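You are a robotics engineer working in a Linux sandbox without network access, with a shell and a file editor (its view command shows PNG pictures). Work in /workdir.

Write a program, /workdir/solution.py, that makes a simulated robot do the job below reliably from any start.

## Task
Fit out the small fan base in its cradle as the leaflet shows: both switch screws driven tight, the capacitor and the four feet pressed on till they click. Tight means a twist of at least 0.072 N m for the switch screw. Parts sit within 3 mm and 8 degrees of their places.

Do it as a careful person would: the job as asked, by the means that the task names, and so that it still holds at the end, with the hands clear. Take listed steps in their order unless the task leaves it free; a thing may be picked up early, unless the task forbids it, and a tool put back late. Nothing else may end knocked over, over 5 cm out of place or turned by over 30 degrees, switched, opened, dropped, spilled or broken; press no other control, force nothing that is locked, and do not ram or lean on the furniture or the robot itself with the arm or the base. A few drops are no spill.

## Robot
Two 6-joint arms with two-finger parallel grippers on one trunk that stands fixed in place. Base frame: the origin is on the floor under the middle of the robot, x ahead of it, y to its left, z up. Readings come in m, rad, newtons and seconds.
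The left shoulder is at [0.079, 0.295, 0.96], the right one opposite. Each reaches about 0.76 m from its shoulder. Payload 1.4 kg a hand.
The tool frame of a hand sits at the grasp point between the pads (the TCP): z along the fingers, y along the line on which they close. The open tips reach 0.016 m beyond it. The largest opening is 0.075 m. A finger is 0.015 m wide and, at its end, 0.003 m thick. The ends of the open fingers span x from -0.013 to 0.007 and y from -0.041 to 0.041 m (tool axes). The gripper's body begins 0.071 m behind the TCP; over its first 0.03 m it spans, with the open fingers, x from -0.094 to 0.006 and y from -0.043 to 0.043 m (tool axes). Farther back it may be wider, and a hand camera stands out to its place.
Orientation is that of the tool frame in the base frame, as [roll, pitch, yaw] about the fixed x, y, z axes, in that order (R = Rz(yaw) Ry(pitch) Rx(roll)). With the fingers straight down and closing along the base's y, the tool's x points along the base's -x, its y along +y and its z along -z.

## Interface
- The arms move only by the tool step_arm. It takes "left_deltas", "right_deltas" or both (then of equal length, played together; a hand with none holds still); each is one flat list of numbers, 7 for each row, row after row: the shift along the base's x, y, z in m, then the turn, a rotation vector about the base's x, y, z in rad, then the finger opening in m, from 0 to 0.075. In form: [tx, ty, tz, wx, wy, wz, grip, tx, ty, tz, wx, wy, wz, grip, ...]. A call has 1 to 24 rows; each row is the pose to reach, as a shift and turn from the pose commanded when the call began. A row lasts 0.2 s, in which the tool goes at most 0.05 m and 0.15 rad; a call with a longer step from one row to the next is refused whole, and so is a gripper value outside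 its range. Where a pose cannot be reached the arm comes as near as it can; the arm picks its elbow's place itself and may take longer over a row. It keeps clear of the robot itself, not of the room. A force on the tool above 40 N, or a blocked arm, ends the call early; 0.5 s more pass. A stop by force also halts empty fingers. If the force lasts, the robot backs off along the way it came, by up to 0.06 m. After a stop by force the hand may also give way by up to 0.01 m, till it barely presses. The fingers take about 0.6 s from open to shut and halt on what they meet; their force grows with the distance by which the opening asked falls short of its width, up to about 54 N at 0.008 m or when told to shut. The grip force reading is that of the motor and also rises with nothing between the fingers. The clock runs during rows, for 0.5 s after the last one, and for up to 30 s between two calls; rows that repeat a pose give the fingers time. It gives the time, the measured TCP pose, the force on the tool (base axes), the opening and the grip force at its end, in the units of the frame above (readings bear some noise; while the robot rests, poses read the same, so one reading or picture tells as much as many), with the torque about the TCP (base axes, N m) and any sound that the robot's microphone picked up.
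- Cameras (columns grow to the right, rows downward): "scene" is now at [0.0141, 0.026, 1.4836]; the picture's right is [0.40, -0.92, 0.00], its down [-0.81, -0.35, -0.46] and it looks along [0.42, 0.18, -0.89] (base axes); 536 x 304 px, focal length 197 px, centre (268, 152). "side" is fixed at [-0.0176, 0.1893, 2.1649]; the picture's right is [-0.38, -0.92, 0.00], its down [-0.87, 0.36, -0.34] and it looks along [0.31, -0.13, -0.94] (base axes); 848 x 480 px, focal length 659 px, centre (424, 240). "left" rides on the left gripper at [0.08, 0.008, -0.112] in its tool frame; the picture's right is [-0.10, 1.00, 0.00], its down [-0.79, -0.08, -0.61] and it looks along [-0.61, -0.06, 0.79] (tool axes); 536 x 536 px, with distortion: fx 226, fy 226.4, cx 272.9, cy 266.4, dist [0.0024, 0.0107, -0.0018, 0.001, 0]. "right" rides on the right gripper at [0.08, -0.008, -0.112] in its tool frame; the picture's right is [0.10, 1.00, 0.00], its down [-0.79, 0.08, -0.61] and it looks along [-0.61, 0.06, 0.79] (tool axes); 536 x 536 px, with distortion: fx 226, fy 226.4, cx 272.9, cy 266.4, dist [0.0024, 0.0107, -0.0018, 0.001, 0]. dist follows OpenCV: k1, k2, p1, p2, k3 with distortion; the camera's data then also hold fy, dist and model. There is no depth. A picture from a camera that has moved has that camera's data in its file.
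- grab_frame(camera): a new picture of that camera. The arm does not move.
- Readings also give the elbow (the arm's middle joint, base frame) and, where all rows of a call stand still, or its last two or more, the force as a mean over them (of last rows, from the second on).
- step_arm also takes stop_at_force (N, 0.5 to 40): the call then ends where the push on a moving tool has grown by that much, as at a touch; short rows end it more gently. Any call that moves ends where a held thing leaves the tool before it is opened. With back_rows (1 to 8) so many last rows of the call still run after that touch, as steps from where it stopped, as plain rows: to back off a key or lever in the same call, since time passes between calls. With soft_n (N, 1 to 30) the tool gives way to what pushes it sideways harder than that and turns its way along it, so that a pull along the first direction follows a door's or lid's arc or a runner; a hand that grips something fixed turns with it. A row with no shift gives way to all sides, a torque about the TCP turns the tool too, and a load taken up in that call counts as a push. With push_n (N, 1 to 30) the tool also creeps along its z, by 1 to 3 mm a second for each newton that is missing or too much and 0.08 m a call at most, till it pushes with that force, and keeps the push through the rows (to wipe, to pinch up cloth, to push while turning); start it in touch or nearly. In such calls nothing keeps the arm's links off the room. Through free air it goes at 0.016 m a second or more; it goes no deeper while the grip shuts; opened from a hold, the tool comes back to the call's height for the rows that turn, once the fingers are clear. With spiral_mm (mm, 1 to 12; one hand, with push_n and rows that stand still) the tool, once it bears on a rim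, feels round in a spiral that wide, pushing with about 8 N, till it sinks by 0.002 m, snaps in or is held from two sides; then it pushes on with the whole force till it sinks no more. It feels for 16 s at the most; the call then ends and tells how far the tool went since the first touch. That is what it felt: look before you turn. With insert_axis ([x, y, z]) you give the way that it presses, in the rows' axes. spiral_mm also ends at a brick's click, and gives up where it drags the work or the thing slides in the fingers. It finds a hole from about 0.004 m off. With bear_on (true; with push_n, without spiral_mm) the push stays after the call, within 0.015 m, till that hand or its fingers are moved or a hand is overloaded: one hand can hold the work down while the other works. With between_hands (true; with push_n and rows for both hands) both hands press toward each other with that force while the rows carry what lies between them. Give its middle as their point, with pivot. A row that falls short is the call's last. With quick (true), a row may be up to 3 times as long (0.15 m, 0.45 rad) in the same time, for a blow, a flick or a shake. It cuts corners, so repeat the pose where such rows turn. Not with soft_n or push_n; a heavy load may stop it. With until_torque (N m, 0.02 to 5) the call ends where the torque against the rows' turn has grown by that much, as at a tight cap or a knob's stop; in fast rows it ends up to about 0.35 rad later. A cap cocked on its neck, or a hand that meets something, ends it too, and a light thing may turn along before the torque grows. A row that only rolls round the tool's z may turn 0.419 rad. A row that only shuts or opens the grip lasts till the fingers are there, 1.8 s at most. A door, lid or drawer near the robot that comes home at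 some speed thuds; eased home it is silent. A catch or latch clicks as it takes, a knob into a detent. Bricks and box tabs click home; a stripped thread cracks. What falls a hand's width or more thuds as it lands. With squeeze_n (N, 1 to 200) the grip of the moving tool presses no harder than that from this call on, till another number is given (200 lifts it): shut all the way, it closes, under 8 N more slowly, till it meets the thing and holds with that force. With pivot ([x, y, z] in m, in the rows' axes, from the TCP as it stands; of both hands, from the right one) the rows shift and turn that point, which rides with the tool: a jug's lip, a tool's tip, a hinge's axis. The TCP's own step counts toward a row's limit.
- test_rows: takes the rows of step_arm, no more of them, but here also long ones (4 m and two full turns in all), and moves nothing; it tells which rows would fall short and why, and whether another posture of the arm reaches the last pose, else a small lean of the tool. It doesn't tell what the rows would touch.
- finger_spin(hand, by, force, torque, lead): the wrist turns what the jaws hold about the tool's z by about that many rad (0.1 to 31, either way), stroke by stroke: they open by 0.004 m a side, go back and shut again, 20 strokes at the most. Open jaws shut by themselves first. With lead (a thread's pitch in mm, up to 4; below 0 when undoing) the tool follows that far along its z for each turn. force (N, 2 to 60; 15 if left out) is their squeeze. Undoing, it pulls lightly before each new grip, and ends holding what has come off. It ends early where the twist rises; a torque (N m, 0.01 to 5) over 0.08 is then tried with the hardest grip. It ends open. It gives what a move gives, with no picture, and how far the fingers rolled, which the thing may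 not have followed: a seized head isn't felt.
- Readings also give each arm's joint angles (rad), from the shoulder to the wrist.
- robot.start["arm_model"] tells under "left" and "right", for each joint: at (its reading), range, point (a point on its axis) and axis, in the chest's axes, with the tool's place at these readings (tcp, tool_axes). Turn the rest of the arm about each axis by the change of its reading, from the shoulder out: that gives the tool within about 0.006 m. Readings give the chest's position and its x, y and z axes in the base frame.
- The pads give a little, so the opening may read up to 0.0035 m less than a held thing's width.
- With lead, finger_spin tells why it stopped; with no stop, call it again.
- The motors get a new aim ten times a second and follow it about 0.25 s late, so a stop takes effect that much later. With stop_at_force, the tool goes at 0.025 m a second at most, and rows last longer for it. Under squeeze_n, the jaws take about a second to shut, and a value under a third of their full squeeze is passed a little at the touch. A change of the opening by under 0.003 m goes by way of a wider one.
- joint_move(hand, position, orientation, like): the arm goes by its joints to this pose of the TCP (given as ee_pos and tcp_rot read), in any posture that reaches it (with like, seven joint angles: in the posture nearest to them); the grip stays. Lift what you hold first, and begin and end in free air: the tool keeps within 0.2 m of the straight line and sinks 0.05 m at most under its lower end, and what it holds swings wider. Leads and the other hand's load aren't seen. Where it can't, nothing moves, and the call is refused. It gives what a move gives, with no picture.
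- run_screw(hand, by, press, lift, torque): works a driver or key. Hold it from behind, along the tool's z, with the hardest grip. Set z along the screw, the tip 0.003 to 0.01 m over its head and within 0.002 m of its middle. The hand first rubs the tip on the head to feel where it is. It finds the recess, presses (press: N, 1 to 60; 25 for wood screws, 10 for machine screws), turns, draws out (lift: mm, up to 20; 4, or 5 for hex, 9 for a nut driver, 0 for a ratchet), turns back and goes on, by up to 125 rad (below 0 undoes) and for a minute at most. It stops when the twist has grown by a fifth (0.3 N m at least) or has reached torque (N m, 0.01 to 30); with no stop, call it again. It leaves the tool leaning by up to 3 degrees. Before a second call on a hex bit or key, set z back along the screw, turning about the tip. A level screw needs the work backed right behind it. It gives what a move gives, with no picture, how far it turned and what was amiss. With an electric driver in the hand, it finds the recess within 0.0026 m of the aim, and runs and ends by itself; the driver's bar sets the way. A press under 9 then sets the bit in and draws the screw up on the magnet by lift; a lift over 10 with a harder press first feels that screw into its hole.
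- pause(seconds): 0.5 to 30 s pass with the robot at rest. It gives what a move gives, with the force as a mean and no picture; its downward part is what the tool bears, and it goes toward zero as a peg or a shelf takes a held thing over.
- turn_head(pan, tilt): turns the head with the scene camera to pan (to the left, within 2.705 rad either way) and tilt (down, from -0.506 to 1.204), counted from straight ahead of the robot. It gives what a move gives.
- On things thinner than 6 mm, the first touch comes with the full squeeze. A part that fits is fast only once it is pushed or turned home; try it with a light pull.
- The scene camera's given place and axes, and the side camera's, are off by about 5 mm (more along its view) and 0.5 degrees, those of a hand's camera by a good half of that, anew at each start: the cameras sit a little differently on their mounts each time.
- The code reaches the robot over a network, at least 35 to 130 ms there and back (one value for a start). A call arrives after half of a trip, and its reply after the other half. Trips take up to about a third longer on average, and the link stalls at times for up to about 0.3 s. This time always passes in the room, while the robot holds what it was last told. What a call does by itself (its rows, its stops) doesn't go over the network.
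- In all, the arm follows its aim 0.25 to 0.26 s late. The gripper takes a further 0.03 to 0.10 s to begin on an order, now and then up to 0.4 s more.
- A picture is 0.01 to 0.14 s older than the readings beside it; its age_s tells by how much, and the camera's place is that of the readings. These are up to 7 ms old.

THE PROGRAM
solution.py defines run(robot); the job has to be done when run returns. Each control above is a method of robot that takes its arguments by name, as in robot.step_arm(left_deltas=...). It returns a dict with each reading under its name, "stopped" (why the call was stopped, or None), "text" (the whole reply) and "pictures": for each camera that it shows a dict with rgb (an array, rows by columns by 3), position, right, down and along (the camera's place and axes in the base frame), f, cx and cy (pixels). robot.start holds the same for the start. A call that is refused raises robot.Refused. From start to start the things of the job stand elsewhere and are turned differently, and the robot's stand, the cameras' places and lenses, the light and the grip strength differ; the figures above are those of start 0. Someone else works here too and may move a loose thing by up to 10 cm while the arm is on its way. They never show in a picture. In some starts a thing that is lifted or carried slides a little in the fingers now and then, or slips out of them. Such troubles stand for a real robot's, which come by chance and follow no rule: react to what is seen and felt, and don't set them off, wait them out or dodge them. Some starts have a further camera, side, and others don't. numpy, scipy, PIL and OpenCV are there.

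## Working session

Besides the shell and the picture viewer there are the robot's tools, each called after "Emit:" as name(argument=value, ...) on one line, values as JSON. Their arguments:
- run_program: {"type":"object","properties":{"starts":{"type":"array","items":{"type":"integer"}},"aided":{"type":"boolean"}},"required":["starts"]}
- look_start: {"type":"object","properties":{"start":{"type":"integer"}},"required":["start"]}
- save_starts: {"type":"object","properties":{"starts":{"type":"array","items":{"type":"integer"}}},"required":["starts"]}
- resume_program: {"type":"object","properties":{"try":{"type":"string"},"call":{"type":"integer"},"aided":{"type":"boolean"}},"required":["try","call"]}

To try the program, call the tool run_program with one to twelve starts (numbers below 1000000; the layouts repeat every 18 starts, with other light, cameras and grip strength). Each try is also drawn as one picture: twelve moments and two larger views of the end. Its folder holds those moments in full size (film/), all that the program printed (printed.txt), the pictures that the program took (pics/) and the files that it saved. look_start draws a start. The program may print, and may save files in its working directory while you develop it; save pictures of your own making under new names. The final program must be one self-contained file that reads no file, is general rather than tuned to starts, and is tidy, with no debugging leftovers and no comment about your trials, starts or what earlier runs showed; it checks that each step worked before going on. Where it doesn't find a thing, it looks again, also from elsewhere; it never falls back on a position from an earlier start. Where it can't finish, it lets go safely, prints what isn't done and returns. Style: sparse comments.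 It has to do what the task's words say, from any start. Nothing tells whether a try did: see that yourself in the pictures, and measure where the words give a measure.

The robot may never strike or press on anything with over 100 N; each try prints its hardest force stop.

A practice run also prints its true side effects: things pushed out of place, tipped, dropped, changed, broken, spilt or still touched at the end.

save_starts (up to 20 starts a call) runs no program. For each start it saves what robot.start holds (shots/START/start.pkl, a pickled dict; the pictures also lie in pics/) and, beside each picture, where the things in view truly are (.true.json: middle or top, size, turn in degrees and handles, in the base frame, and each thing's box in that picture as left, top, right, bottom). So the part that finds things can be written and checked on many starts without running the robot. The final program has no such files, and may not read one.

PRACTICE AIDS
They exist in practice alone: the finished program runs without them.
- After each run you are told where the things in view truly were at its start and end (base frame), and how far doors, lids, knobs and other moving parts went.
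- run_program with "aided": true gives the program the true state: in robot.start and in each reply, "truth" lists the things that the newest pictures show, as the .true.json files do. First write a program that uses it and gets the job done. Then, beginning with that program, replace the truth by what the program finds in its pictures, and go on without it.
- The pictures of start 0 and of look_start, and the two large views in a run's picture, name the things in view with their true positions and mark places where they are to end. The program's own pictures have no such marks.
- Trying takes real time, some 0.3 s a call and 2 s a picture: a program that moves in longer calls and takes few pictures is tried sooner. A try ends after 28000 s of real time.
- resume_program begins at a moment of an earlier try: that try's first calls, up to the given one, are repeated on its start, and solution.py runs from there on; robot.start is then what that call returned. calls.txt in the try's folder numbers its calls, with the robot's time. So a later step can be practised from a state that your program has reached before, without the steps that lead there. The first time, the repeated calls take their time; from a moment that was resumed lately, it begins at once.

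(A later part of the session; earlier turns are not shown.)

```bash
cd /workdir && cat src/rake.py src/screw.py
```

```text
# ---------------------------------------------------------------- raking far parts within reach

# the far end of the switch's flange; z runs up the switch and x points away from the hand
BLADE = pose(np.c_[-EZ, EX, -EY], (0, 0.069, 0.0015))


def grip_cost(bench, thing):
    return min((grip_costs(bench, arm, thing, thing.T, 0.009)[0] + thing.kind.grips[2]).min() for arm in bench.arms)


class Slope:
    """How far a part has to slide from each place, round the other things, to where it is easily gripped."""
    STEP, LOW, CELLS = 0.005, np.array([-0.2, -0.3, 0.004]), (76, 120, 1)

    def __init__(self, bench, thing):
        self.thing, self.back = thing, inv(bench.base)
        size = thing.shape.ball[3] if thing.kind.round else 0.8 * np.linalg.norm(thing.skin[:, :2] - thing.at[:2], axis=1).max()
        grid = apply(bench.base, np.indices(self.CELLS).reshape(3, -1).T * self.STEP + self.LOW)
        room = [shape.depth(apply(inv(T), grid + EZ * z)) - 0.006 * (shape in (SCREW, FOOT))
                for shape, T in bench.solids() if T is not thing.T and shape is not SWITCH for z in (0, 0.01)]
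        self.room = np.minimum(np.min(room, 0), bench.clutter.distance(grid)).reshape(self.CELLS[:2]) - size
        away = np.min([np.linalg.norm(grid[:, :2] - arm.root[:2], axis=1) for arm in bench.arms], 0).reshape(self.room.shape)
        wall = beyond_wall(apply(self.back, grid)).reshape(self.room.shape) - size
        toll = self.STEP * (1 + 1.5 * np.clip(1 - self.room / 0.012, 0, 9) ** 2 + 30 * np.maximum(0, away - 0.68) + 30 * np.maximum(0, 0.035 - wall))
        self.way = 8 * (np.maximum(0, away - 0.54) + np.maximum(0, 0.04 - wall) + np.maximum(0, 0.015 - self.room))
        for _ in range(90):
            self.way = np.minimum.reduce([self.way] + [ndimage.minimum_filter(self.way, footprint=near) + toll * length for near, length in
                                                       ((ndimage.generate_binary_structure(2, 1), 1), (np.ones((3, 3)), 1.4))])
        self.left = self.read(self.way, [thing.at])[0]

    def read(self, field, pts):
        return ndimage.map_coordinates(field, ((apply(self.back, pts) - self.LOW) / self.STEP).T[:2], order=1, mode='nearest')

    def ways(self):
        """Straight slides that help: the direction, the lengths that are free, and what is left after each."""
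        at, lengths = self.thing.at, np.arange(0, 0.051 if self.thing.kind.round else 0.071, 0.01)
        for angle in np.arange(24) * math.pi / 12:
            line = at + np.outer(lengths, (math.cos(angle), math.sin(angle), 0))
            room, left = self.read(self.room, line), self.read(self.way, line)
            n = np.cumprod(room > min(0, room[0] - 0.002)).sum()
            if left[:n].min() < left[0] - 0.006:
                n = left[:n].argmin() + 1
                yield angle, lengths[:n], left[:n] - left[0]


class Stroke:
    """The blade is let down at the start, and goes along the way: over the gap to the thing, and then on by the length."""

    def __init__(self, cost, thing, start, way, gap, length):
        self.cost, self.thing, self.start, self.way, self.gap, self.length = cost, thing, start, way, gap, length


def best_stroke(bench, arm, held, slope):
    """The best way to push or pull the part with the switch held so; None if there is none."""
    thing, switch = slope.thing, next(t for t in bench.things if t.shape is SWITCH)
    G, best, hull = inv(held @ BLADE), None, apply(thing.T, thing.shape.hull)
    pts = apply(held, SWITCH.skin)
    balls = np.vstack([hand_balls(27, arm.side), np.c_[pts, np.zeros(len(pts))]])
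    saved, switch.T = switch.T, None
    for angle, lengths, gains in slope.ways():
        way, starts, costs, gaps = np.array([math.cos(angle), math.sin(angle), 0]), [], [], []
        for pulled, skew, lean, aside in itertools.product((0, 1), np.radians(np.arange(-45, 46, 15)), (-0.45, -0.3, -0.15, 0, 0.15), (0, -0.005, 0.005)):
            turn = flat(0, 0, 0, angle + skew + math.pi * pulled)
            ahead = turn[:3, 0] * (1 - 2 * pulled)
            behind = np.max((thing.at - hull) @ ahead + (hull[:, 2] - TABLE) * np.maximum(0, lean * (2 * pulled - 1)))
            gap = 0.007 + 0.013 * (pulled and hull[:, 2].max() > TABLE + 0.02)
            at = np.r_[thing.at[:2], TABLE] + turn[:3, 1] * aside - (ahead + way) / (1 + ahead @ way) * behind - way * gap
            starts.append(pose(turn[:3, :3] @ rot(-EY * lean), at))
            costs.append((skew / 0.45) ** 2 + (lean / 0.4) ** 2 + (aside / 0.006) ** 2)
            gaps.append(gap)
        starts, costs, gaps = np.array(starts), np.array(costs), np.array(gaps)
        # the way down, and then along, a little above the bench
        moves = np.array([[EZ * 0.045, EZ * 0.022, EZ * 0.006] + [EZ * 0.006 + way * (gap + s) for s in lengths] for gap in gaps])
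        tools = np.repeat((starts @ G)[:, None], moves.shape[1], 1)
        tools[..., :3, 3] += moves
        q, spare = arm.reach(tools.reshape(-1, 4, 4))
        ok = np.cumprod(spare.reshape(tools.shape[:2]) > 0.04, 1) > 0
        ok[~ok[:, 4]] = False
        room = np.zeros(ok.shape)
        for k in range(ok.shape[1]):
            if ok[:, k].any():
                room[ok[:, k], k] = bench.room(arm, tools[ok[:, k], k], balls, but=thing if k > 2 else None, alone=True)
                ok[:, k:] &= room[:, k:k + 1] > 0.002
        tight = np.maximum.accumulate(3 * np.maximum(0, 1 - room / 0.006) ** 2 + 6 * np.maximum(0, 0.85 - q[:, 2].reshape(ok.shape)) ** 2, 1)
        total = np.where(ok[:, 3:] & (gains < -0.006), costs[:, None] + tight[:, 3:] + np.maximum(gains, -0.08) * 100, np.inf)
        k, n = np.unravel_index(total.argmin(), total.shape)
        if total[k, n] < (best.cost if best else np.inf):
            best = Stroke(total[k, n], thing, starts[k], way, gaps[k], lengths[n])
            best.dbg = (math.degrees(wrap(angle - yaw_of(bench.base))), lengths[n] * 1e3, math.degrees(wrap(yaw_of(starts[k]) - angle)), -math.degrees(math.asin(-starts[k][2, 0])), costs[k], tight[k, 3 + n], gains[n] * 1e3)
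    switch.T = saved
    return best


def rake(bench, arm, stroke):
    """Make the stroke, and find the part again."""
    switch, thing, way = arm.load, stroke.thing, stroke.way

    def tool(height, along=0.0):
        return shifted(stroke.start, EZ * height + way * along) @ inv(switch.held @ BLADE)

    def tip():
        return (switch.held @ BLADE)[:3, 3]

    def blade(tag=None):
        view = watch_load(bench.look(arm))
        at = apply(arm.tool(), tip()) - stroke.start[:3, 3]
        if tag:
            say(tag, 'along %.0f aside %.1f z %.1f' % (at @ way * 1e3, at @ np.cross(EZ, way) * 1e3, at[2] * 1e3), 'base %.2f' % view.share, tru(thing.name.split()[-1], thing.at), tru('switch'),
                pic=(view, SWITCH, view.load) if tag != ' draw' else None)
        return at

    def watched(height):
        blade()
        return tool(height)

    bench.park(arm.partner)
    if not bench.travel(arm, arm.solve(tool(0.045))[0]):
        return
    arm.follow([arm.solve(watched(0.035))[0]], pace=0.3)
    aim(arm, lambda: watched(0.028), tip(), 0.004, 2.5, 60, 100, 5)
    arm.follow([arm.solve(tool(0.01))[0]], pace=0.3)
    aim(arm, lambda: watched(0), tip(), 0.006, 2.5, 60, 100, 5)
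    arm.dip(blade(' over')[2] + 0.001)
    stops = np.linspace(0, stroke.gap + stroke.length, int((stroke.gap + stroke.length) / 0.02) + 2)
    pull, at = way * 0.5 - EZ * 0.8, blade(' down')
    for start, stop in zip(stops, stops[1:]):
        arm.shake([arm.solve(tool(0, s))[0] for s in (start, stop, stop)], [0.9] * 8, pull, tip())
        at = blade(' draw')
        pull -= np.clip(60 * (at - way * stop), -0.4, 0.4) * (1, 1, at[2] > 0.002)
    clear = arm.solve(shifted(arm.tool(), EZ * 0.006 - way * 0.005))[0]
    arm.follow([clear, bench.raised(arm, clear, 0.02), bench.raised(arm, clear, 0.04)], pace=0.3)
    recover(bench, thing, thing.at + way * (at @ way - stroke.gap))
    say('raked', thing.name, thing.rest, apply(inv(bench.base), thing.at)[:2] * 1e3, thing.at, tru(thing.name.split()[-1], thing.at))


def fetch_rake(bench, arm, switch, costs):
    goals = [(costs if other is arm else costs + np.inf, [None] * len(costs), np.zeros(len(costs))) for other in bench.arms]
    for _ in range(6):
        move = next_move(bench, switch, goals)
        if move is None:
            return
        if move.rest is not None:
            carry_out(bench, switch, move)
        else:
            bench.park(arm.partner)
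            if take(bench, move, switch):
                return


def gather(bench):
    """Draw the parts that no hand can grip where they lie to where one can, with the switch for a rake."""
    switch = next(t for t in bench.things if t.shape is SWITCH)
    G, _, own = switch.kind.grips
    B = inv(BLADE) @ G
    costs = np.where((B[:, 2, 3] > 0.1) & (B[:, 1, 1] > 0.9) & (B[:, 0, 2] > 0), ((B[:, 2, 2] + 0.25) / 0.15) ** 2, np.inf)
    usual, holder = inv(G[(costs + own).argmin()]), None
    far = [t for t in bench.things if t is not switch and any(t.name == seat.name for seat in SEATS)]
    tries = dict.fromkeys(far, 0)
    for _ in range(24):
        for arm in bench.arms:
            arm.fix = np.eye(4)
        far = [t for t in far if tries[t] < 10 and grip_cost(bench, t) > 7]
        slopes = [Slope(bench, t) for t in far]
        strokes = [(stroke.cost + 3 * (arm is not holder) + 10 * slope.left, arm, stroke) for slope in slopes for arm in bench.arms
                   for stroke in [best_stroke(bench, arm, switch.held if arm is holder else usual, slope)] if stroke]
        if not strokes:
            break
        _, arm, stroke = min(strokes, key=lambda s: s[0])
        say('stroke', stroke.thing.name, arm.name, 'cost %.1f' % stroke.cost, np.array(stroke.dbg), [t.name for t in far])
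        tries[stroke.thing] += 1
        try:
            if arm is holder:
                rake(bench, arm, stroke)
            else:
                lay_down(bench, holder)
                fetch_rake(bench, arm, switch, costs)
        except Dropped:
            look_for_dropped(bench, next(arm for arm in bench.arms if arm.load))
        holder = next((arm for arm in bench.arms if arm.load), None)
    lay_down(bench, holder)


def lay_down(bench, arm):
    thing = arm and arm.load
    if thing and not put_aside(bench, arm):
        recover(bench, thing, thing.at)


# ---------------------------------------------------------------- driving the screws

def driver_grip(lean, height):
    return pose(rot(-EY * math.radians(lean)) @ DOWN, (0, 0, height * MM))


def sweep(bench, arm, G, at, lifts, but=None):
    """The longest run of turns, clockwise, through which the hand can hold the upright driver with its tip at the point."""
    yaws = math.atan2(*(at - arm.root)[1::-1]) + np.radians(np.arange(180, -181, -5))
    ok = np.ones(len(yaws), bool)
    for lift in lifts:
        tools = np.array([flat(*(at + EZ * lift), yaw) @ G for yaw in yaws])
        ok &= arm.reach(tools)[1] > 0.03
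        if ok.any():
            ok[ok] = bench.room(arm, tools[ok], hand_balls(23, arm.side), but=but, alone=True) > 0.005
    names = ndimage.label(ok)[0]
    return yaws[names == np.bincount(names[ok]).argmax()] if ok.any() else yaws[:0]


def handle_end(view, T):
    """How far along its axis the driver is from T, by the lower end of its yellow handle; None if that does not show."""
    eye = apply(inv(T), view.T[:3, 3])
    front, s = unit(eye * (1, 1, 0)), np.arange(-25, 25, 0.25) * MM
    pts = [front * 0.0063 + np.cross(EZ, front) * u + np.outer(0.060 + s, EZ) for u in (-0.0015, 0, 0.0015)]
    c = view.colours(view.project(apply(T, np.vstack(pts)))).reshape(3, -1, 3).mean(0)
    yellow = (c[:, :2].min(1) - c[:, 2]) / (c.max(1) + 20)
    k = np.argmin(np.cumsum(yellow - 0.42))
    if not 16 < k < len(s) - 16 or yellow[k:k + 16].mean() < 0.45:
        return None
    return s[k - 8 + np.argmax(ndimage.gaussian_filter1d(c[:, :2].min(1) - c[:, 2], 2, order=1)[k - 8:k + 9])]


class Stand:
    """A hole that the driver can stand in: in its block, or in a post of the base while it changes hands."""

    def __init__(self, top, depth, play, block=None):
        self.own, self.depth, self.play, self.block = np.array(top), depth, play, block

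    def top(self, bench):
        return apply(self.block.T if self.block else bench.base, self.own)

    def yaws(self, bench, arm, G, driver):
        return sweep(bench, arm, G, self.top(bench), (-self.depth, 0.008), driver)

    def look(self, bench, arm):
        view = bench.look(arm)
        if self.block:
            unhide(view, self.block.T)
            first = self.block.T
            starts = [shifted(first, np.r_[d, 0] * 0.004) for d in ((0, 0), *COMPASS[::4])]
            fit = best_fit(view, TOOL_BLOCK, starts, lying(self.block.kind, first, 0.003, 0.03), first, (5, 4, 3, 2, 1.5, 1.5))
            say('  block', 'share %.2f n %d base %.2f' % (fit.share, fit.count, view.share), (fit.T - first)[:3, 3] * 1e3, pic=(view, TOOL_BLOCK, fit.T))
            if fit.share > 0.45:
                self.block.T = fit.T
            view.hiders.append((TOOL_BLOCK, self.block.T, 0))
        return view


def middle(yaws):
    return yaws[len(yaws) // 2]


class Driving:
    """Turns the screws by swinging the hand round the upright driver, a quarter turn at a time."""
    GRIPS = [(lean, height) for lean in (20, 30, 40, 48, 56, 63, 70) for height in (82, 100)]
    ASIDES = [(0, 0), (0, 0), (2.5, 0), (-2.5, 0), (0, 2), (0, -2), (5, 0), (-5, 0), (2.5, 2), (-2.5, -2), (2.5, -2), (-2.5, 2)]
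    STROKE, PIECES, HEAD, RECESS = math.radians(112), 5, 0.016, 0.0028

    def __init__(self, bench):
        self.bench, self.arm = bench, None
        self.driver, block = (next((t for t in bench.things if t.name == name), None) for name in ('driver', 'tool block'))
        if self.driver is None or block is None:
            raise Trouble('the driver or its block is not to be found')
        self.block, self.posts = Stand((0, 0, 0.046), 0.04, 0.001, block), [Stand(np.r_[at, POST] * MM, 0.014, 0.0007) for at in POSTS[2:]]
        self.stand, self.home, self.near = self.block, yaw_of(self.driver.T), self.driver.at

    def facing(self):
        """The held driver's pose in the tool frame, turned about its axis so that x points away from the hand."""
        x = self.driver.held[2, :3]
        return self.driver.held @ flat(0, 0, 0, math.atan2(x[1], x[0]))

    def tip(self):
        return (self.arm.tool() @ self.driver.held)[:3, 3]

    def tool(self, tip, yaw):
        return flat(*tip, yaw) @ inv(self.facing())

    def see(self, stand=None):
        view = stand.look(self.bench, self.arm) if stand else self.bench.look(self.arm)
        slide = handle_end(view, view.load)
        if slide is not None:
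            self.driver.held = self.driver.held @ pose(None, EZ * slide)
        if slide is None or abs(slide) > 0.001: say('  slide', slide)
        self.view = view
        return view
< truncated lines 286-367 >
...er.held = inv(G @ twist(slip * (1, 0, 1, 0, 1, 0))) @ flat(0, 0, 0, yaw_of(driver.T) - yaw)
        depth, start = stand.top(bench)[2] - driver.T[2, 3], arm.tool()
        driver.T, driver.width, arm.load, self.arm, self.stand = None, 0.0234, driver, arm, None
        axis = (start @ driver.held)[:3, 2]
        arm.follow([arm.solve(shifted(start, axis * s))[0] for s in np.linspace(0, depth + 0.015, 6)[1:]], pace=0.3)
        view = self.see()
        unhide(view, view.load)
        T = view.tool @ self.facing()
        fit = fit_edges(DRIVER, T, [view], [3e-4, 0.002, 3e-4, 0.02, 0.002, 0.001], (5, 4, 3, 2, 1.5, 1.5))
        say('  in hand', 'share %.2f' % fit.share, untwist(inv(T) @ fit.T) * 1e3, 'grip', untwist(G @ self.facing()) * 1e3, tru('screwdriver'), pic=(view, DRIVER, fit.T))
        if fit.share > 0.4:
            driver.held = inv(view.tool) @ fit.T @ inv(self.facing()) @ driver.held

    def hover(self, point, yaw, stand=None):
        arm, tool = self.arm, self.tool(point, yaw)
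        self.bench.go(arm, self.bench.raised(arm, arm.solve(tool)[0], 0.03))
        self.see(stand)
        arm.follow([arm.solve(self.tool(point + EZ * 0.008, yaw))[0]], pace=0.3)

    def point(self, where, yaw, fine, stand=None):
        def watched():
            self.see(stand)
            return self.tool(where(), yaw)

        n = len(self.arm.dbg)
        off = aim(self.arm, watched, self.driver.held[:3, 3], 0.005, fine, 30, 70, 6)
        say(' point %.1f n %d q2 %.2f' % (off, len(self.arm.dbg) - n, self.arm.q[2]), (self.tip() - where()) * 1e3)
        return off

    def put(self, stand, yaw):
        bench, arm, driver = self.bench, self.arm, self.driver
        self.hover(stand.top(bench), yaw, stand)

        def depth():
            self.see(stand)
            say('  depth', (self.tip() - stand.top(bench)) * 1e3, tru('screwdriver'))
            return (stand.top(bench) - self.tip())[2]

        for aside in ((0, 0), (3, 0), (-3, 0), (0, 2.5), (0, -2.5), (5.5, 0), (-5.5, 0), (8, 0), (-8, 0)):
            aside = apply(flat(0, 0, 0, yaw), (*aside, 0)) * MM
            for _ in range(3):
                if self.point(lambda: stand.top(bench) + aside, yaw, 1.0, stand) < 2:
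                    break
                arm.follow([arm.solve(self.tool(stand.top(bench) + EZ * z, yaw))[0] for z in (0.02, 0.008)], pace=0.3)
            arm.dip((self.tip() - stand.top(bench))[2] + 0.007)
            arm.shake([arm.q, arm.solve(self.tool(stand.top(bench) + aside - EZ * 0.009, yaw))[0]], [0.9] * 4, -EZ * 2, driver.held[:3, 3])
            if depth() > 0.005:
                break
            arm.follow([arm.solve(self.tool(stand.top(bench) + EZ * 0.008, yaw))[0]], pace=0.3)
        else:
            raise Trouble('the driver does not go into its stand')
        self.swing(stand.top(bench))
        deep = (stand.top(bench) - self.tip())[2]
        while deep < 0.04:
            path = [arm.solve(self.tool(stand.top(bench) - EZ * (deep + s), yaw))[0] for s in (0.006, 0.012)]
            arm.shake([arm.q] + path, [0.8] * 4, -EZ * 1.5, driver.held[:3, 3])
            before, deep = deep, depth()
            if deep < before + 0.003:
                break
        arm.shake([arm.q], [0.6] * 2)
        T, tool = arm.tool() @ driver.held, arm.tool()
        driver.T, driver.held, arm.load, self.arm, self.stand = flat(*(stand.top(bench) - EZ * deep), yaw_of(T)), None, None, None, stand
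        arm.fingers(OPEN)
        arm.follow([arm.solve(tool @ pose(None, -EZ * s))[0] for s in (0.02, 0.04, 0.06)], pace=0.4)
        say('stood', 'deep %.1f' % (deep * 1e3), 'yaw off home %.0f' % math.degrees(wrap(yaw_of(T) - self.home)), tru('screwdriver'))

    def turns(self, arm, G, seat):
        return sweep(self.bench, arm, G, apply(self.bench.base @ seat.T, EZ * self.HEAD), (-0.007, 0.007), self.driver)

    def ready(self, arm, G, seat, creep=0.0):
        """How much more than a stroke the hand can swing at the screw, also after the driver has crept in the pads."""
        leans = [G @ pose(rot(EY * a)) for a in {0, creep}]
        return min(np.ptp(yaws) if len(yaws) else 0 for yaws in (self.turns(arm, H, seat) for H in leans)) - self.STROKE

    def grips(self):
        return [(arm, driver_grip(lean, height), abs(lean - 45) / 30 + abs(height - 100) / 30) for arm in self.bench.arms for lean, height in self.GRIPS]

    def fetch(self, seats):
        """Get the driver into a hand that can turn the first of the screws, by way of a post if need be."""
        bench, driver = self.bench, self.driver
        for arm in bench.arms:
            arm.fix = np.eye(4)
        if self.arm is None and self.stand is None:
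            self.pick_up()
        options = []
        for arm, G, cost in self.grips():
            spare = [self.ready(arm, G, seat, -0.1) for seat in seats]
            if spare[0] > 0:
                options.append((cost + sum(3 * (s <= 0) - min(max(s, 0), 0.5) for s in spare), arm, G))
        if self.stand is self.block:
            direct = [(cost, arm, G, self.block.yaws(bench, arm, G, driver)) for cost, arm, G in options]
            direct = [option for option in direct if len(option[3]) > 2]
            if direct:
                _, arm, G, yaws = min(direct, key=lambda o: o[0])
                say('direct', arm.name, np.degrees(math.acos(-G[2, 2])), G[2, 3], np.degrees(yaws[[0, -1]]))
                return self.take(arm, G, middle(yaws))
            first = [(cost - 0.05 * min(12, len(yaws), max(len(p.yaws(bench, arm, G, driver)) for p in self.posts)) * 5, arm, G, yaws)
                     for arm, G, cost in self.grips() for yaws in [self.block.yaws(bench, arm, G, driver)] if len(yaws)]
            if not first:
                raise Trouble('the driver is out of reach')
            _, arm, G, yaws = min(first, key=lambda o: o[0])
            say('first', arm.name, np.degrees(math.acos(-G[2, 2])), G[2, 3], np.degrees(yaws[[0, -1]]))
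            self.take(arm, G, middle(yaws))
        ways = []
        for post in self.posts if self.arm else [self.stand]:
            puts = post.yaws(bench, self.arm, inv(self.facing()), driver) if self.arm else np.zeros(9)
            for cost, arm, G in sorted(options, key=lambda o: o[0])[:6] if len(puts) else []:
                yaws = post.yaws(bench, arm, G, driver)
                if len(yaws):
                    ways.append((cost + 5 / len(puts) + 5 / len(yaws), post, middle(puts), arm, G, middle(yaws)))
        if not ways:
            raise Trouble('no hand can turn the screw')
        _, post, put, arm, G, yaw = min(ways, key=lambda w: w[0])
        say('relay', post.own * 1e3, arm.name, np.degrees(math.acos(-G[2, 2])), G[2, 3])
        if self.arm:
            self.put(post, put)
        self.take(arm, G, yaw)

    def get_hold(self):
        if self.stand is None:
            return self.pick_up()
        options = [(cost + 5 / len(yaws), arm, G, middle(yaws)) for arm, G, cost in self.grips()
                   for yaws in [self.stand.yaws(self.bench, arm, G, self.driver)] if len(yaws)]
        if not options:
            raise Trouble('the driver is out of reach')
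        self.take(*min(options, key=lambda o: o[0])[1:])

    def put_back(self):
        """Stand the driver in its block, turned as it was found."""
        bench, driver = self.bench, self.driver

        def edge(yaws):
            return 1 / np.minimum(np.arange(len(yaws)) + 1, len(yaws) - np.arange(len(yaws))) ** 2

        if self.arm is None:
            self.get_hold()
        for last in (False, True):
            arm, G = self.arm, inv(self.facing())
            arm.fix = np.eye(4)
            ahead = yaw_of(G @ driver.held) - self.home
            yaws = self.block.yaws(bench, arm, G, driver)
            cost = (wrap(yaws + ahead) / 0.15) ** 2 + edge(yaws)
            if len(yaws) and (last or cost.min() < 3):
                return self.put(self.block, yaws[cost.argmin()])
            ways = []
            for other, H, own in self.grips():
                c = self.block.yaws(bench, other, H, driver)
                for post in self.posts if len(c) else []:
                    a, b = post.yaws(bench, arm, G, driver), post.yaws(bench, other, H, driver)
                    if len(a) and len(b):
                        (A, B, C), (ea, eb, ec) = np.ix_(a, b, c), np.ix_(edge(a), edge(b), edge(c))
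                        cost = (wrap(A + ahead - B + C) / 0.15) ** 2 + 3 * (ea + eb + ec)
                        i, j, _ = np.unravel_index(cost.argmin(), cost.shape)
                        ways.append((cost.min() + own, post, a[i], other, H, b[j]))
            if last or not ways:
                break
            _, post, put, other, H, yaw = min(ways, key=lambda w: w[0])
            say('relay back', post.own * 1e3, other.name, np.degrees(math.acos(-H[2, 2])), H[2, 3])
            self.put(post, put)
            self.take(other, H, yaw)
        raise Trouble('the driver cannot be put back')

    def twist(self):
        return self.arm.reply[self.arm.name + '_ft_torque'][2]

    def draw_out(self, top, wound):
        """A bit that is still wound up in a tight screw would lift the base with it, so it is turned back first."""
        arm = self.arm
        for _ in range(4):
            for _ in range(4):
                if abs(wound) > 0.05:
                    arm.shake([arm.q, arm.solve(self.tool(self.tip(), yaw_of(arm.tool() @ self.facing()) + 0.35 * wound))[0]], [0.8] * 4)
                    say(' unwound %.2f to %.2f' % (wound, self.twist()))
                    wound = self.twist()
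            low, tool, deep = arm.q, arm.tool(), top - self.tip()[2]
            path = [arm.solve(shifted(tool, EZ * z))[0] for z in (0.002, deep + 0.008)]
            if not wound:
                arm.follow(path, pace=0.5)
                return
            arm.shake([low] + path, [0.9] * 6)
            self.see()
            say(' drawn', (self.tip()[2] - top) * 1e3, (arm.tool() - tool)[:3, 3] * 1e3, arm.fix[:3, 3] * 1e3, self.twist(), tru('fan base'))
            if self.tip()[2] > top:
                return
            arm.shake([arm.q, low], [0.9] * 4)
            self.see()
            wound = math.copysign(max(0.08, abs(self.twist())), self.twist())

    def tighten(self, seat, seats):
        """The tip's height tells whether it is in the recess and whether the screw goes down; the twist tells when it is tight."""
        bench, driver = self.bench, self.driver
        head = apply(bench.base @ seat.T, EZ * self.HEAD)
        top, misses, tights, levels, twists, end = head, 0, 0, [], [], None
        for stroke in range(self.MOST):
            if self.arm is None or self.ready(self.arm, inv(self.facing()), seat) < -0.1:
                self.fetch(seats)
                levels, twists, end = [], [], None
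            arm = self.arm
            yaws = self.turns(arm, inv(self.facing()), seat)
            span = min(self.STROKE, np.ptp(yaws))
            if end is None:
                end = middle(yaws) - span / 2
                self.hover(top, end + span)
            end = np.clip(end, yaws[-1], yaws[0] - span)
            now = end + wrap(yaw_of(arm.tool() @ self.facing()) - end - span / 2) + span / 2
            arm.follow([arm.solve(self.tool(top + EZ * 0.008, yaw))[0] for yaw in np.linspace(now, end + span, 8)[1:]])
            aside = np.array(self.ASIDES[misses % len(self.ASIDES)]) * MM

            def place(yaw, z):
                return apply(flat(head[0], head[1], z, yaw), (*aside, 0))

            if self.point(lambda: place(end + span, top[2]), end + span, 0.9) > 3:
                continue
            arm.dip(self.tip()[2] - top[2] + 0.006)
            self.see()
            level, felt, tight = self.tip()[2], [], False
            say(' dip', stroke, (self.tip() - top) * 1e3, 'aside', aside * 1e3)
            for piece in range(self.PIECES * (level > top[2] - 0.0072)):
                path = end + span * (1 - (piece + np.array([0.5, 1])) / self.PIECES)
                arm.follow([arm.solve(self.tool(place(yaw, level), yaw))[0] for yaw in path], force=-EZ * (5 if stroke < 15 else 7), at=driver.held[:3, 3])
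                felt.append(self.twist())
                wound = felt[-1] - (np.median(twists, 0)[piece] if len(twists) > 2 else 0.15)
                tight = wound > 0.17
                if tight:
                    break
            self.see()
            sunk = top[2] - self.tip()[2]
            say(' end', stroke, (arm.tool() @ self.facing())[:3, :3].T @ (self.tip() - head) * 1e3, 'sunk %.1f' % (sunk * 1e3), 'felt', felt, 'lean %.0f' % math.degrees(math.acos(-driver.held[2, 2])),
                [(c[0][2], c[1]) for c in tru('screw', head)], pic=(self.view, SCREW, shifted(bench.base @ seat.T, top - head)) if stroke % 6 == 0 else None)
            engaged = felt and (0.0015 if levels else -0.002) < sunk < 0.0075 and np.linalg.norm((self.tip() - head)[:2]) < 0.008
            if engaged:
                levels.append(self.tip()[2])
                twists += [felt] * (not tight)
                top = np.r_[head[:2], np.clip(top[2] - (sunk - self.RECESS) * 0.6, head[2] - 0.009, head[2] + 0.002)]
            stalled = len(levels) > 7 and np.mean(levels[-8:-5]) - np.mean(levels[-3:]) < 0.0003
            if engaged and not (stalled and aside.any()):
                self.swing(head)
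            misses = misses + 1 if stalled or not engaged else 0
            tights = tights + 1 if tight and engaged else 0
            self.draw_out(top[2], wound if felt and wound > 0.08 else 0)
            if tights > (1 if top[2] < head[2] - 0.003 else 2):
                say('TIGHT', stroke, 'down %.1f' % ((head - top)[2] * 1e3))
                seat.fast = True
                return
            if misses > len(self.ASIDES) and not levels:
                break
        if self.MOST < 40: return
        raise Trouble('a switch screw is not tight')

    MOST = 60

    def persist(self, step, *args):
        """Do the step; if the driver gets lost on the way, find it and begin again."""
        for left in (3, 2, 1, 0):
            try:
                return step(*args)
            except (Mishap, Dropped) as trouble:
                say('MISHAP', trouble)
                if self.arm:
                    arm, self.arm = self.arm, None
                    self.near, self.stand, self.driver.held, arm.load = arm.tool()[:3, 3], None, None, None
                    back_off(self.bench, arm)
                elif self.driver.T is not None:
                    self.near = self.driver.at
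                if not left:
                    raise
                if left < 3 or self.stand is None:
                    self.find()

    def run(self, seats):
        try:
            for k, seat in enumerate(seats):
                self.persist(self.tighten, seat, seats[k:])
        finally:
            if self.stand is not self.block and (self.arm or self.driver.T is not None):
                self.persist(self.put_back)
```

```bash
cd /workdir && cat src/arm.py; cat tmp/e032.py; cat src/devlog.py | sed -n 1,130p
```

```text
# ---------------------------------------------------------------- the arms

FRICTION, SAG = np.array([[9, 32, 18, 16, 16, 12], [0, -4, -4, 0.5, 0, 0]]) * 1e-3
# a short pulse of the aim moves a joint by GAIN times what the pulse has beyond BREAKAWAY
GAIN, BREAKAWAY = np.array([0.8, 0.68, 0.62, 0.54, 0.6, 0.62]), np.array([12, 28, 16, 11, 14.5, 12.5]) * 1e-3
SCATTER = np.array([2.5, 2, 4, 2, 1.3, 1.5]) * 1e-3
STIFFNESS = np.array([80, 80, 80, 40, 10, 10.0])
LOWEST, HIGHEST = np.array([-9, -9, 0.53, -9, -9, -9]), np.array([1.15, 9, 2.55, 9, 9, 9])
OPEN = 0.075


class Trouble(Exception):
    pass


class Dropped(Trouble):
    pass


class Mishap(Trouble):
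    pass


class Missing(Trouble):
    pass


def gravity_torque(chain, F):
    tau = np.zeros(6)
    at = np.array([apply(M, p) for M, p in zip(F, chain.P)])
    ax = np.array([M[:3, :3] @ a for M, a in zip(F, chain.A)])
    masses = ((1, chain.P[1] + (0, 0, 0.13), 1.47), (2, chain.P[2] + (-0.05, 0, 0.12), 0.98), (3, chain.P[3] + (0, 0, 0.04), 0.47),
              (4, chain.wrist, 0.4), (5, apply(chain.home, (-0.04, 0, -0.09)), 0.6))
    for i, p, m in masses:
        lever = apply(F[i], p) - at[:i + 1]
        tau[:i + 1] += 9.81 * m * (ax[:i + 1, 1] * lever[:, 0] - ax[:i + 1, 0] * lever[:, 1])
    return tau


class Arm:
    # errors: joint zeros, sag, gear play, the shoulder's place, the camera's place (6 each)
    USUAL = np.r_[[0] * 6, 0, 0.5, 1.5, 3.5, 3.5, 0, -2.6, -1.8, -0.5, -0.8, -2, -1.4, [0] * 12] * 1e-3
    SPREAD = np.r_[8, 12, 12, 50, 25, 45, 0.1, 0.5, 1, 2, 4, 0.1, 0.4, [0.8] * 5, 2, 2, 2, 2, 2, 0.1, 3, 3, 3, 5, 5, 5] * 1e-3

    def __init__(self, robot, name):
        self.robot, self.name, self.chain = robot, name, Chain(robot.start, name)
        self.side, self.root = self.chain.side, self.chain.P[0]
        self.note(robot.start)
        self.lens = inv(self.chain.fk(self.q)) @ View(robot.start['pictures'][name]).told
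        self.errors, self.sure = self.USUAL.copy(), None
        self.sent, self.grip = self.chain.fk(self.q), min(self.gap, OPEN)
        self.play, self.fix, self.load, self.clicks = np.zeros(6), np.eye(4), None, 0
        self.partner, self.adrift, self.halted = None, True, False
        self.tint, self.tint_doubt, self.dbg = np.array([0.12, -0.23]), 0.4, []
        elbow, wrist = self.chain.P[2:4]
        self.forearm = pose(rot(EY * math.atan2(*(wrist - elbow)[::2])), elbow)

    def note(self, reply):
        """The pose is read more finely than the joints, but says little about a nearly straight elbow: use both."""
        q = np.array(reply[self.name + '_joint angles'])[[0, 1, 3, 4, 5, 6]]
        T, R = self.chain.fk(q), Rotation.from_euler('xyz', reply[self.name + '_tcp_rot']).as_matrix()
        weight = np.repeat([12, 2], 3)
        J = self.chain.jacobian(q) * weight[:, None]
        left = np.r_[reply[self.name + '_ee_pos'] - T[:3, 3], rotvec(R @ T[:3, :3].T)] * weight
        self.q = q + np.linalg.solve(J.T @ J + np.eye(6), J.T @ left)
        self.gap, self.reply = reply[self.name + '_finger_gap'], reply

    # where the hand truly is

    def links(self, q, play, tau=None):
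        e = self.errors
        tau = gravity_torque(self.chain, self.chain.frames(q)) if tau is None else tau
        stand = pose(None, self.root) @ twist(e[18:24]) @ pose(None, -self.root)
        return stand, q + e[:6] + e[6:12] * tau + e[12:18] * play

    def tool(self, q=None):
        stand, true = self.links(self.q, self.play) if q is None else self.links(q, 0)
        return self.fix @ stand @ self.chain.fk(true)

    def mount(self):
        return self.lens @ twist(self.errors[24:])

    def reach(self, tools):
        """For the tool's poses the true joint angles, and the room left to the limits."""
        true, room = self.chain.ik(pose(None, self.root) @ inv(self.fix @ pose(None, self.root) @ twist(self.errors[18:24])) @ tools)
        q = true - self.errors[:6]
        limits = np.minimum(q - np.maximum(self.chain.lo + FRICTION, LOWEST), np.minimum(self.chain.hi - FRICTION, HIGHEST) - q)
        return true, np.minimum(limits.min(-1), np.where(room < 0, room, 9))

    def solve(self, T):
        """The readings at which the tool is at T, and the room left. Out of reach, the hand stays at its height and comes nearer."""
        true, room = self.reach(T)
        if true[2] < LOWEST[2] - 0.08:
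            nearer = np.tile(T, (150, 1, 1))
            nearer[:, :3, 3] += np.outer(np.arange(150) * 0.002, unit(np.r_[(self.root - apply(T, self.chain.wrist_in_tool))[:2], 0]))
            options = self.reach(nearer)[0]
            true = options[np.argmax(options[:, 2] > LOWEST[2] - 0.08)]
        return 2 * true - self.links(true, 0)[1], room

    def measure_mount(self, views):
        """The fingers in the pictures tell how the camera sits on the hand."""
        bare = [copy.copy(v) for v in views]
        for v in bare:
            v.T, v.hiders = self.lens, []
        fit = fit_edges([finger_outline(v.gap / MM) for v in bare], np.eye(4), bare, Arm.SPREAD[24:], (12, 10, 8, 6, 4, 3, 2, 1.5, 1.5))
        if fit.share > 0.5:
            blur = 9 * np.linalg.inv(fit.info + np.eye(6) * 1e2) + np.diag([0.25e-3] * 3 + [1e-3] * 3) ** 2
            A = adjoint(self.lens)
            self.sure = untwist(inv(self.lens) @ inv(fit.T) @ self.lens), A.T @ np.linalg.inv(blur) @ A

    def balls(self, gap=None):
        hand = hand_balls(round((self.grip if gap is None else gap) / MM), self.side)
        if self.load is None:
            return hand
        pts = apply(self.load.held, self.load.shape.skin)
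        return np.vstack([hand, np.c_[pts, np.zeros(len(pts))]])

    def wrist_motor(self, tools):
        wrist = tools[:, :3] @ np.r_[self.chain.wrist_in_tool, 1]
        out = np.cross(tools[:, :3, 2], np.cross(EZ, wrist - self.root))
        return wrist + 0.04 * out / (np.linalg.norm(out, axis=1)[:, None] + 1e-9)

    def solids(self):
        tool = self.tool()
        parts = [(hand_shape(round(self.gap / MM)), tool), (CAMERA, tool @ self.lens), (FOREARM, self.chain.frames(self.q)[2] @ self.forearm)]
        return parts + ([(self.load.shape, tool @ self.load.held)] if self.load else [])

    # moving

    def send(self, aims, grip=None, **options):
        """One row for each of these motor aims, and more where a step would be too long."""
        self.grip = self.grip if grip is None else float(np.clip(grip, 0, OPEN))
        if self.adrift:
            self.anchor()
        far = 2.8 if options.get('quick') else 0.95
        poses, last = [], self.sent
        for q in aims:
            T = self.chain.fk(np.clip(q, np.maximum(self.chain.lo + 0.003, LOWEST - 0.2), self.chain.hi - 0.003))
            d = untwist(inv(last) @ T)
            n = max(1, math.ceil(max(np.linalg.norm(d[:3]) / 0.05, np.linalg.norm(d[3:]) / 0.15) / far))
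            poses += [between(last, T, k / n) for k in range(1, n + 1)]
            last = T
        while poses:
            rows = [np.r_[T[:3, 3] - self.sent[:3, 3], rotvec(T[:3, :3] @ self.sent[:3, :3].T), self.grip] for T in poses[:24]]
            n = next((i for i, r in enumerate(rows) if np.linalg.norm(r[3:6]) > 2.8), len(rows))
            self.note(self.robot.step_arm(**{self.name + '_deltas': np.ravel(rows[:n]).tolist()}, **options))
            self.sent, poses = poses[n - 1], poses[n:]
            self.clicks += 'snap' in self.reply['text']
            self.halted = bool(self.reply['stopped']) or 'out of reach' in self.reply['text']
            if self.halted:
                self.adrift, self.partner.adrift, poses = True, True, []
            if self.load and self.gap < 0.002:
                raise Dropped('the %s has slipped out' % self.load.name)

    def friction(self, q):
        return FRICTION + (0, 0.0028 * (abs(gravity_torque(self.chain, self.chain.frames(q))[1]) - 10), 0, 0, 0, 0)

    def ease(self, q, force=(0, 0, 0), at=None):
        """The motor aim that leaves the joints at ease at q, while the tool presses with this force."""
        force = force(q) if callable(force) else force
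        lever = np.zeros(3) if at is None else apply(pose(self.chain.fk(q)[:3, :3]), at)
        wrench = np.r_[force, np.cross(lever, force)] + (0, 0, 9.81 * self.load.kind.mass if self.load else 0, 0, 0, 0)
        return q + self.chain.jacobian(q).T @ wrench / STIFFNESS + SAG

    def follow(self, path, grip=None, pace=1.0, force=(0, 0, 0), at=None, **options):
        """Along the joint path, with the friction made up for."""
        aims, last = [], self.q
        for q in path:
            d = untwist(inv(self.chain.fk(last)) @ self.chain.fk(q))
            n = max(1, math.ceil(max(np.linalg.norm(d[:3]) / 0.04, np.linalg.norm(d[3:]) / 0.125, abs(q - last).max() / 0.16) / pace))
            for k in range(1, n + 1):
                self.play = np.clip(self.play + (q - last) / n / 0.003, -1, 1)
                step = last + (q - last) * k / n
                aims.append(self.ease(step, force, at) + 0.9 * self.friction(step) * self.play * np.clip(abs(q - last) / 0.004, 0, 1))
            last = q
        self.send(aims + aims[-1:], grip, **options)
        d = untwist(inv(self.chain.fk(last)) @ self.chain.fk(self.q))
        return not self.halted and np.linalg.norm(d[:3]) < 0.025 and np.linalg.norm(d[3:]) < 0.1

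    def shake(self, path, strength, force=(0, 0, 0), at=None):
        """Along the joint path while the motors rock to and fro, which frees the joints from their friction."""
        knots = np.linspace(0, len(strength) - 1, len(path))
        middle = [self.ease(np.array([np.interp(k, knots, column) for column in np.array(path).T]), force, at) for k in range(len(strength))]
        rock = self.friction(self.q) * (1, 1, -1, 1, 1, 1)
        self.play = np.zeros(6)
        self.send([q + rock * s * (-1) ** i for i, (q, s) in enumerate(zip(middle, strength)) for _ in (0, 1)] + middle[-1:], quick=True)

    def dip(self, depth, force=0.0, at=None):
        """Lower the tool by the shoulder alone, on an arc that the other joints' friction keeps exact."""
        ease, step = self.ease(self.q, -EZ * force, at), -depth / self.chain.jacobian(self.q)[2, 1]
        self.play[1] = np.sign(step)
        aim = ease + np.eye(6)[1] * (step + 1.1 * self.friction(self.q)[1] * np.sign(step))
        self.send([(ease + aim) / 2, aim, aim])

    def pulse(self, step, more=0):
        """Move some joints by a small step, while friction keeps the others where they are."""
        before, ease = self.q, self.ease(self.q)
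        kick = np.sign(step) * (BREAKAWAY + self.friction(self.q) - FRICTION + more) + step / GAIN
        self.send([ease + kick] * 2 + [ease + step], quick=True)
        self.play = np.clip(self.play + (self.q - before) / 0.003, -1, 1)

    def settle(self, goal, weights, offset=0, tries=10):
        """Pulse the joints that serve best, till the tool's weighted error (shift and turn, base axes) is under 1.
        goal gives the wanted pose anew after each pulse, as the play in the gears shows only in pictures."""
        more, errors = np.zeros((2, 6)), []
        for turn in range(tries + 1):
            T, tool = goal(), self.tool()
            error = weights @ np.r_[(T - tool)[:3, 3], rotvec(T[:3, :3] @ tool[:3, :3].T)] + offset
            errors.append(np.linalg.norm(error))
            if errors[-1] < 1 or turn == tries or turn > 3 and min(errors[-4:]) > max(2.5, 0.9 * errors[-5]):
                return errors[-1]
            J, best = weights @ self.chain.jacobian(self.q + self.errors[:6]), (np.inf, None)
            risk = 0.02 + 0.15 * np.sum((J * SCATTER) ** 2, 0)
            for chosen in list(itertools.product((0, 1), repeat=6))[1:]:
                A = J * chosen
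                step = np.linalg.solve(A.T @ A + np.eye(6) * 300, A.T @ error)
                cost = np.sum((error - J @ step) ** 2) + 300 * step @ step + np.dot(chosen, np.minimum(risk, 0.7))
                best = min(best, (cost, step), key=lambda b: b[0])
            step, before = best[1] / max(1, abs(best[1]).max() / 0.025), self.q
            way = (step > 0).astype(int), np.arange(6)
            self.pulse(step, more[way])
            if self.halted:
                return 9.0
            more[way] += np.clip((step - self.q + before) * np.sign(step) * 0.6, -0.003, 0.004)
            self.dbg.append((step, self.q - before, error))

    def fingers(self, grip, **options):
        self.send([self.ease(self.q)] * 2, grip, **options)

    def anchor(self):
        """Make the commanded pose known again: a stop resets it for both arms."""
        T, self.adrift = self.chain.fk(self.q), False
        like = list(self.reply[self.name + '_joint angles'])
        turn = Rotation.from_matrix(T[:3, :3]).as_euler('xyz').tolist()
        try:
            self.note(self.robot.joint_move(hand=self.name, position=T[:3, 3].tolist(), orientation=turn, like=like))
        except self.robot.Refused:
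            pass
        self.sent = T


class Rig:
    """Learns the arms' errors and the base's place from every picture that shows the base."""

    def __init__(self, arms, base):
        self.arms, self.base, self.sightings = arms, base, []

    def add(self, view, fit):
        tau = gravity_torque(view.arm.chain, view.arm.chain.frames(view.q))
        blur = 4 * np.linalg.inv(fit.info + np.eye(6) * 1e2) + np.diag([0.25e-3] * 3 + [0.6e-3] * 3) ** 2
        self.sightings.append((view.arm, view.q, view.play, tau, inv(view.T) @ fit.T, blur))
        for _ in range(3 if len(self.sightings) < 16 else 1):
            self.improve()

    def improve(self):
        H, b = np.diag(np.r_[[Arm.SPREAD[k % 30] ** -2 for k in range(60)], 1e2, 1e2, 1e1]), np.zeros(63)
        for i, arm in enumerate(self.arms):
            own = slice(30 * i, 30 * i + 30)
            b[own] = (arm.USUAL - arm.errors) / arm.SPREAD ** 2
            if arm.sure is not None:
                lens = slice(30 * i + 24, 30 * i + 30)
                H[lens, lens] += arm.sure[1]
                b[lens] += arm.sure[1] @ (arm.sure[0] - arm.errors[24:])
        back = inv(self.base)
        for arm, q, play, tau, seen, blur in self.sightings:
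            stand, true = arm.links(q, play, tau)
            F = [back @ stand @ M for M in arm.chain.frames(true)]
            camera = F[-1] @ arm.chain.home @ arm.mount()
            ax = np.array([M[:3, :3] @ a for M, a in zip(F, arm.chain.A)])
            joints = np.c_[np.cross([apply(M, p) for M, p in zip(F, arm.chain.P)], ax), ax].T
            J, k = np.zeros((6, 63)), 30 * self.arms.index(arm)
            J[:, k:k + 30] = np.hstack([joints, joints * tau, joints * play, adjoint(back @ pose(None, arm.root)), adjoint(camera)])
            J[:, 60:] = -np.eye(6)[:, [0, 1, 5]]
            r = untwist(camera @ seen)
            W = np.linalg.inv(blur + joints @ joints.T * 1e-3 ** 2)
            if sum(s[0] is arm for s in self.sightings) > 3:
                W = W / max(1, r @ W @ r / 20) ** 0.8
            H += J.T @ W @ J
            b -= J.T @ W @ r
        x = np.linalg.solve(H, b)
        for i, arm in enumerate(self.arms):
            arm.errors = arm.errors + x[30 * i:30 * i + 30]
        self.base = self.base @ flat(x[60], x[61], 0, x[62])
FEET=['B',11,12,13,14,15]
TODO={0:[4,5,6,'D'],1:[10,4,5,'G'],3:FEET,4:[0,2,4,5,6,'D'],5:[8,4,5,'G'],6:[4,5,6,'D'],7:FEET,8:[9,4,5,'G'],11:FEET,13:[2,9,4,5,6],15:[9,4,5,'G'],16:[4,5,6,'D']}
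CAP=1350
def run(robot):
    robot=Spy(robot)
    try:
        W=Bench(robot);survey(W);patch(W);checkpoint(W,'survey')
        steps(W,['K']+TODO[START%18])
        for a in W.arms: W.park(a)
    except Enough: say('CAP')
    except Exception: trouble()
    finish(robot)


import pickle, time, traceback, os, base64, zlib
np.set_printoptions(precision=1, suppress=True, linewidth=200)
SPY = None
class Enough(BaseException): pass
CAP = 1e9
class Spy:
    def __init__(s, robot):
        global SPY
        SPY = s
        s._r = robot; s.start = robot.start; s.Refused = robot.Refused; s.calls = []; s.n = 0; s.t = 0; s.truth = None; s.log = open('log.txt', 'w'); s.pics = 0
    def __getattr__(s, k):
        f = getattr(s._r, k)
        def g(**kw):
            s.n += 1
            if s.t > CAP: raise Enough()
            o = f(**kw); s.t = o.get('t', s.t)
            if o.get('truth') is not None: s.truth = o['truth']
            s.pics += k == 'grab_frame'
            if o.get('stopped') or extra(o.get('text', '')) and k != 'grab_frame': say('  !!', k, extra(o['text'])[:300])
            s.calls.append((k, kw, {a: ({c: {x: y for x, y in p.items() if x != 'rgb'} for c, p in b.items()} if a == 'pictures' else b) for a, b in o.items()}))
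            return o
        return g
def extra(text):
    return ' | '.join(l for l in text.split('\n') if l and ('out of reach' in l or not l.startswith(('left', 'right', 'chest', 'head', 't:', 'stops so far'))))
def draw(v, shape, T, size=300):
    uv = v.project(apply(T, shape.hull)); lo, hi = uv.min(0), uv.max(0); c = (lo + hi) / 2; r = min(max(hi - lo) / 2 * 1.25 + 14, 270); k = size / (2 * r)
    M = np.array([[k, 0, k * (0.5 - c[0] + r) - 0.5], [0, k, k * (0.5 - c[1] + r) - 0.5]])
    im = cv2.warpAffine(v.rgb, M, (size, size), flags=cv2.INTER_CUBIC).astype(np.float32)
    im = (255 * np.clip(im / max(np.percentile(im, 99.5), 1), 0, 1) ** 0.8).astype(np.uint8)[..., ::-1].copy()
    idx = v.visible(shape, T)
    if len(idx):
        for p in v.project(apply(T, shape.P[idx])) @ M[:, :2].T + M[:, 2]:
            cv2.circle(im, (int(p[0] * 16), int(p[1] * 16)), 12, (255, 0, 255), -1, cv2.LINE_AA, 4)
    return im[::-1, ::-1].copy()
def say(*words, pic=None):
    line = '%d %.0fs ' % (SPY.n, SPY.t) + ' '.join(np.array2string(w, precision=2 if abs(w).max() <= 1 else 1) if isinstance(w, np.ndarray) and w.size else str(w) for w in words)
    print(line, file=SPY.log, flush=True)
    for i, p in enumerate([] if pic is None else pic if isinstance(pic, list) else [pic]):
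        im = draw(*p); cv2.putText(im, '%d %s' % (SPY.n, words[0]), (3, 14), 0, 0.5, (0, 0, 255), 1)
        cv2.imwrite('dbg_%04d_%d.jpg' % (SPY.n, i), im)
def freeze(bench):
    arms = [{k: v for k, v in a.__dict__.items() if k not in ('robot', 'chain', 'load', 'partner')} | {'chain': a.chain.__dict__, 'load': bench.things.index(a.load) if a.load else None} for a in bench.arms]
    things = [{k: v for k, v in t.__dict__.items() if k not in ('kind', 'shape')} for t in bench.things]
    rest = {k: v for k, v in bench.__dict__.items() if k not in ('robot', 'arms', 'things', 'rig', 'clutter')}
    sight = [(bench.arms.index(s[0]),) + s[1:] for s in bench.rig.sightings]
    return dict(arms=arms, things=things, rest=rest, sight=sight, base=bench.rig.base, clutter=(bench.clutter.back, np.packbits(bench.clutter.field < 0)), floor=np.packbits(bench.clutter.floor == 0), n=SPY.n if SPY else 0, done=[s.done for s in SEATS])
def thaw(robot, d):
    W = Bench.__new__(Bench); W.__dict__.update(d['rest']); W.robot = robot; W.things = []; W.arms = []
    for t in d['things']:
        th = Thing(t['name'], None, 0); th.__dict__.update(t); W.things.append(th)
    for a in d['arms']:
        A = Arm.__new__(Arm); A.__dict__.update(a); A.dbg = []; A.robot = robot; A.chain = Chain.__new__(Chain); A.chain.__dict__.update(a['chain'])
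        A.load = None if a['load'] is None else W.things[a['load']]; W.arms.append(A)
    W.arms[0].partner, W.arms[1].partner = W.arms[::-1]
    for a in W.arms: a.adrift = a.halted = False
    W.rig = Rig(W.arms, d['base']); W.rig.sightings = [(W.arms[s[0]],) + s[1:] for s in d['sight']]
    W.clutter = Clutter.__new__(Clutter); W.clutter.back = d['clutter'][0]
    solid = np.unpackbits(d['clutter'][1])[:np.prod(Clutter.CELLS)].reshape(Clutter.CELLS) > 0
    W.clutter.field = ndimage.distance_transform_edt(~solid).astype(np.float32) * Clutter.STEP - 0.002
    fl = np.unpackbits(d['floor'])[:104 * 200].reshape(104, 200) > 0 if 'floor' in d else solid.any(2)
    W.clutter.floor = ndimage.distance_transform_edt(~fl).astype(np.float32) * Clutter.STEP
    for a in W.arms: a.__dict__.setdefault('tint_doubt', 0.4)
    W.__dict__.setdefault('sighted', [])
    for s, d in zip(SEATS, d.get('done', [])): s.done = d
    return W
def checkpoint(bench, tag):
    pickle.dump(freeze(bench), open('state_%s.pkl' % tag, 'wb')); say('CHECKPOINT', tag)
def resumed(robot):
    d = pickle.loads(zlib.decompress(base64.b64decode(STATE))); robot.n = d['n']
    return thaw(robot, d)
def finish(robot):
    import resource
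    print('calls', robot.n, 'pics', robot.pics, 't', robot.t, 'cpu', round(time.process_time()), 'MB', resource.getrusage(0).ru_maxrss // 1024)
    pickle.dump(dict(calls=robot.calls, start=robot.start), open('log.pkl', 'wb'))
def trouble():
    say('EXC', traceback.format_exc()[-700:] if not isinstance(sys.exc_info()[1], Trouble) else sys.exc_info()[1])
def tru(name, near=None):
    L = [t for t in SPY.truth or [] if name in t['name'] and 'centre' in t and (name != 'screw' or 'driver' not in t['name'])]
    if near is not None: L = sorted(L, key=lambda t: np.linalg.norm(t['centre'] - near))[:1]
    return [(t['centre'], t['yaw'], t['tilt']) for t in L]
def tru_in(bench, thing, goal):
    """true centre of the thing less the model's centre in the seat, corrected by the true base"""
    L = tru(thing.name if 'key' not in thing.name else thing.name.split()[0], apply(goal, thing.kind.middle))
    if not L: return ''
    return 'TRUE %s tilt %s' % (np.round((np.array(L[0][0]) - apply(goal, thing.kind.middle)) * 1e3).astype(int).tolist(), L[0][2])
import sys
START = int(os.getcwd().split('start')[-1]) if 'start' in os.getcwd() else 0
SHORT={'ballast weight':'weight','cord grommet':'grommet','piano switch':'switch','push-in foot':'foot','run capacitor':'capacitor','switch screw':'screw','terminal block':'terminal','vented base plate':'plate','yellow cross screwdriver':'driver'}
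def patch(W):
    """compare the survey with the truth, and mend it"""
    seen=[]
    for L in [SPY.start.get('truth')]+[c[2].get('truth') for c in SPY.calls]:
        for t in L or []:
            if 'centre' in t and not any(o['name']==t['name'] and np.linalg.norm(np.subtract(o['centre'],t['centre']))<0.004 for o in seen): seen.append(t)
    b=[t for t in seen if t['name']=='small fan base']
    if not b: return say('no base in truth')
    b=b[0];M=W.base@inv(flat(b['centre'][0],b['centre'][1],TABLE,yaw_of(W.base)+wrap(math.radians(b['yaw']+90)-yaw_of(W.base),math.pi)))
    good=[t for t in W.things if 'block' in t.name]
    for t in seen:
        n=SHORT.get(t['name'],t['name'].replace('piano ',''))
        if n not in KINDS or 'block' in n: continue
        c=apply(M,t['centre']);k=KINDS[n];r=int(np.argmin([abs(np.degrees(np.arccos(R[2,2]))-t['tilt']) for R in k.rests]))
        m=[x for x in W.things if x.name==n and np.linalg.norm((x.at-c)[:2])<0.008 and x.rest==r and (k.round or abs(wrap(yaw_of(x.T)-math.radians(t['yaw']+90)-yaw_of(M),math.pi))<0.2)]
        if m: good.append(m[0])
        else:
            say('PATCH',n,apply(inv(W.base),c)*1e3,t['yaw'],t['tilt'],'had',[(apply(inv(W.base),x.at)*1e3,x.rest) for x in W.things if x.name==n])
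def steps(W,todo):
    for k in todo:
        t0=time.time()
        try:
            if k=='D':
                D=Driving(W);D.MOST=4;D.run(SEATS[5:7])
            elif k=='F':
                D=Driving(W);D.run(SEATS[5:7])
            elif k=='G':
                D=Driving(W);D.run(SEATS[5:6])
            elif k=='K': gather(W)
            elif k=='B': bring_feet_round(W)
            elif k=='R':
                D=Driving(W);D.fetch(SEATS[5:7]);D.put_back()
            else: fit_part(W,SEATS[k])
        except Exception:
            trouble()
            for a in W.arms:
                if a.load:
                    t=a.load;a.load=None;t.T=None;t.fitted=True;W.park(a);a.fingers(OPEN)
            if not isinstance(k,str): SEATS[k].done=True
        say('STEP',k,'real %.0f s'%(time.time()-t0));checkpoint(W,str(k))
```

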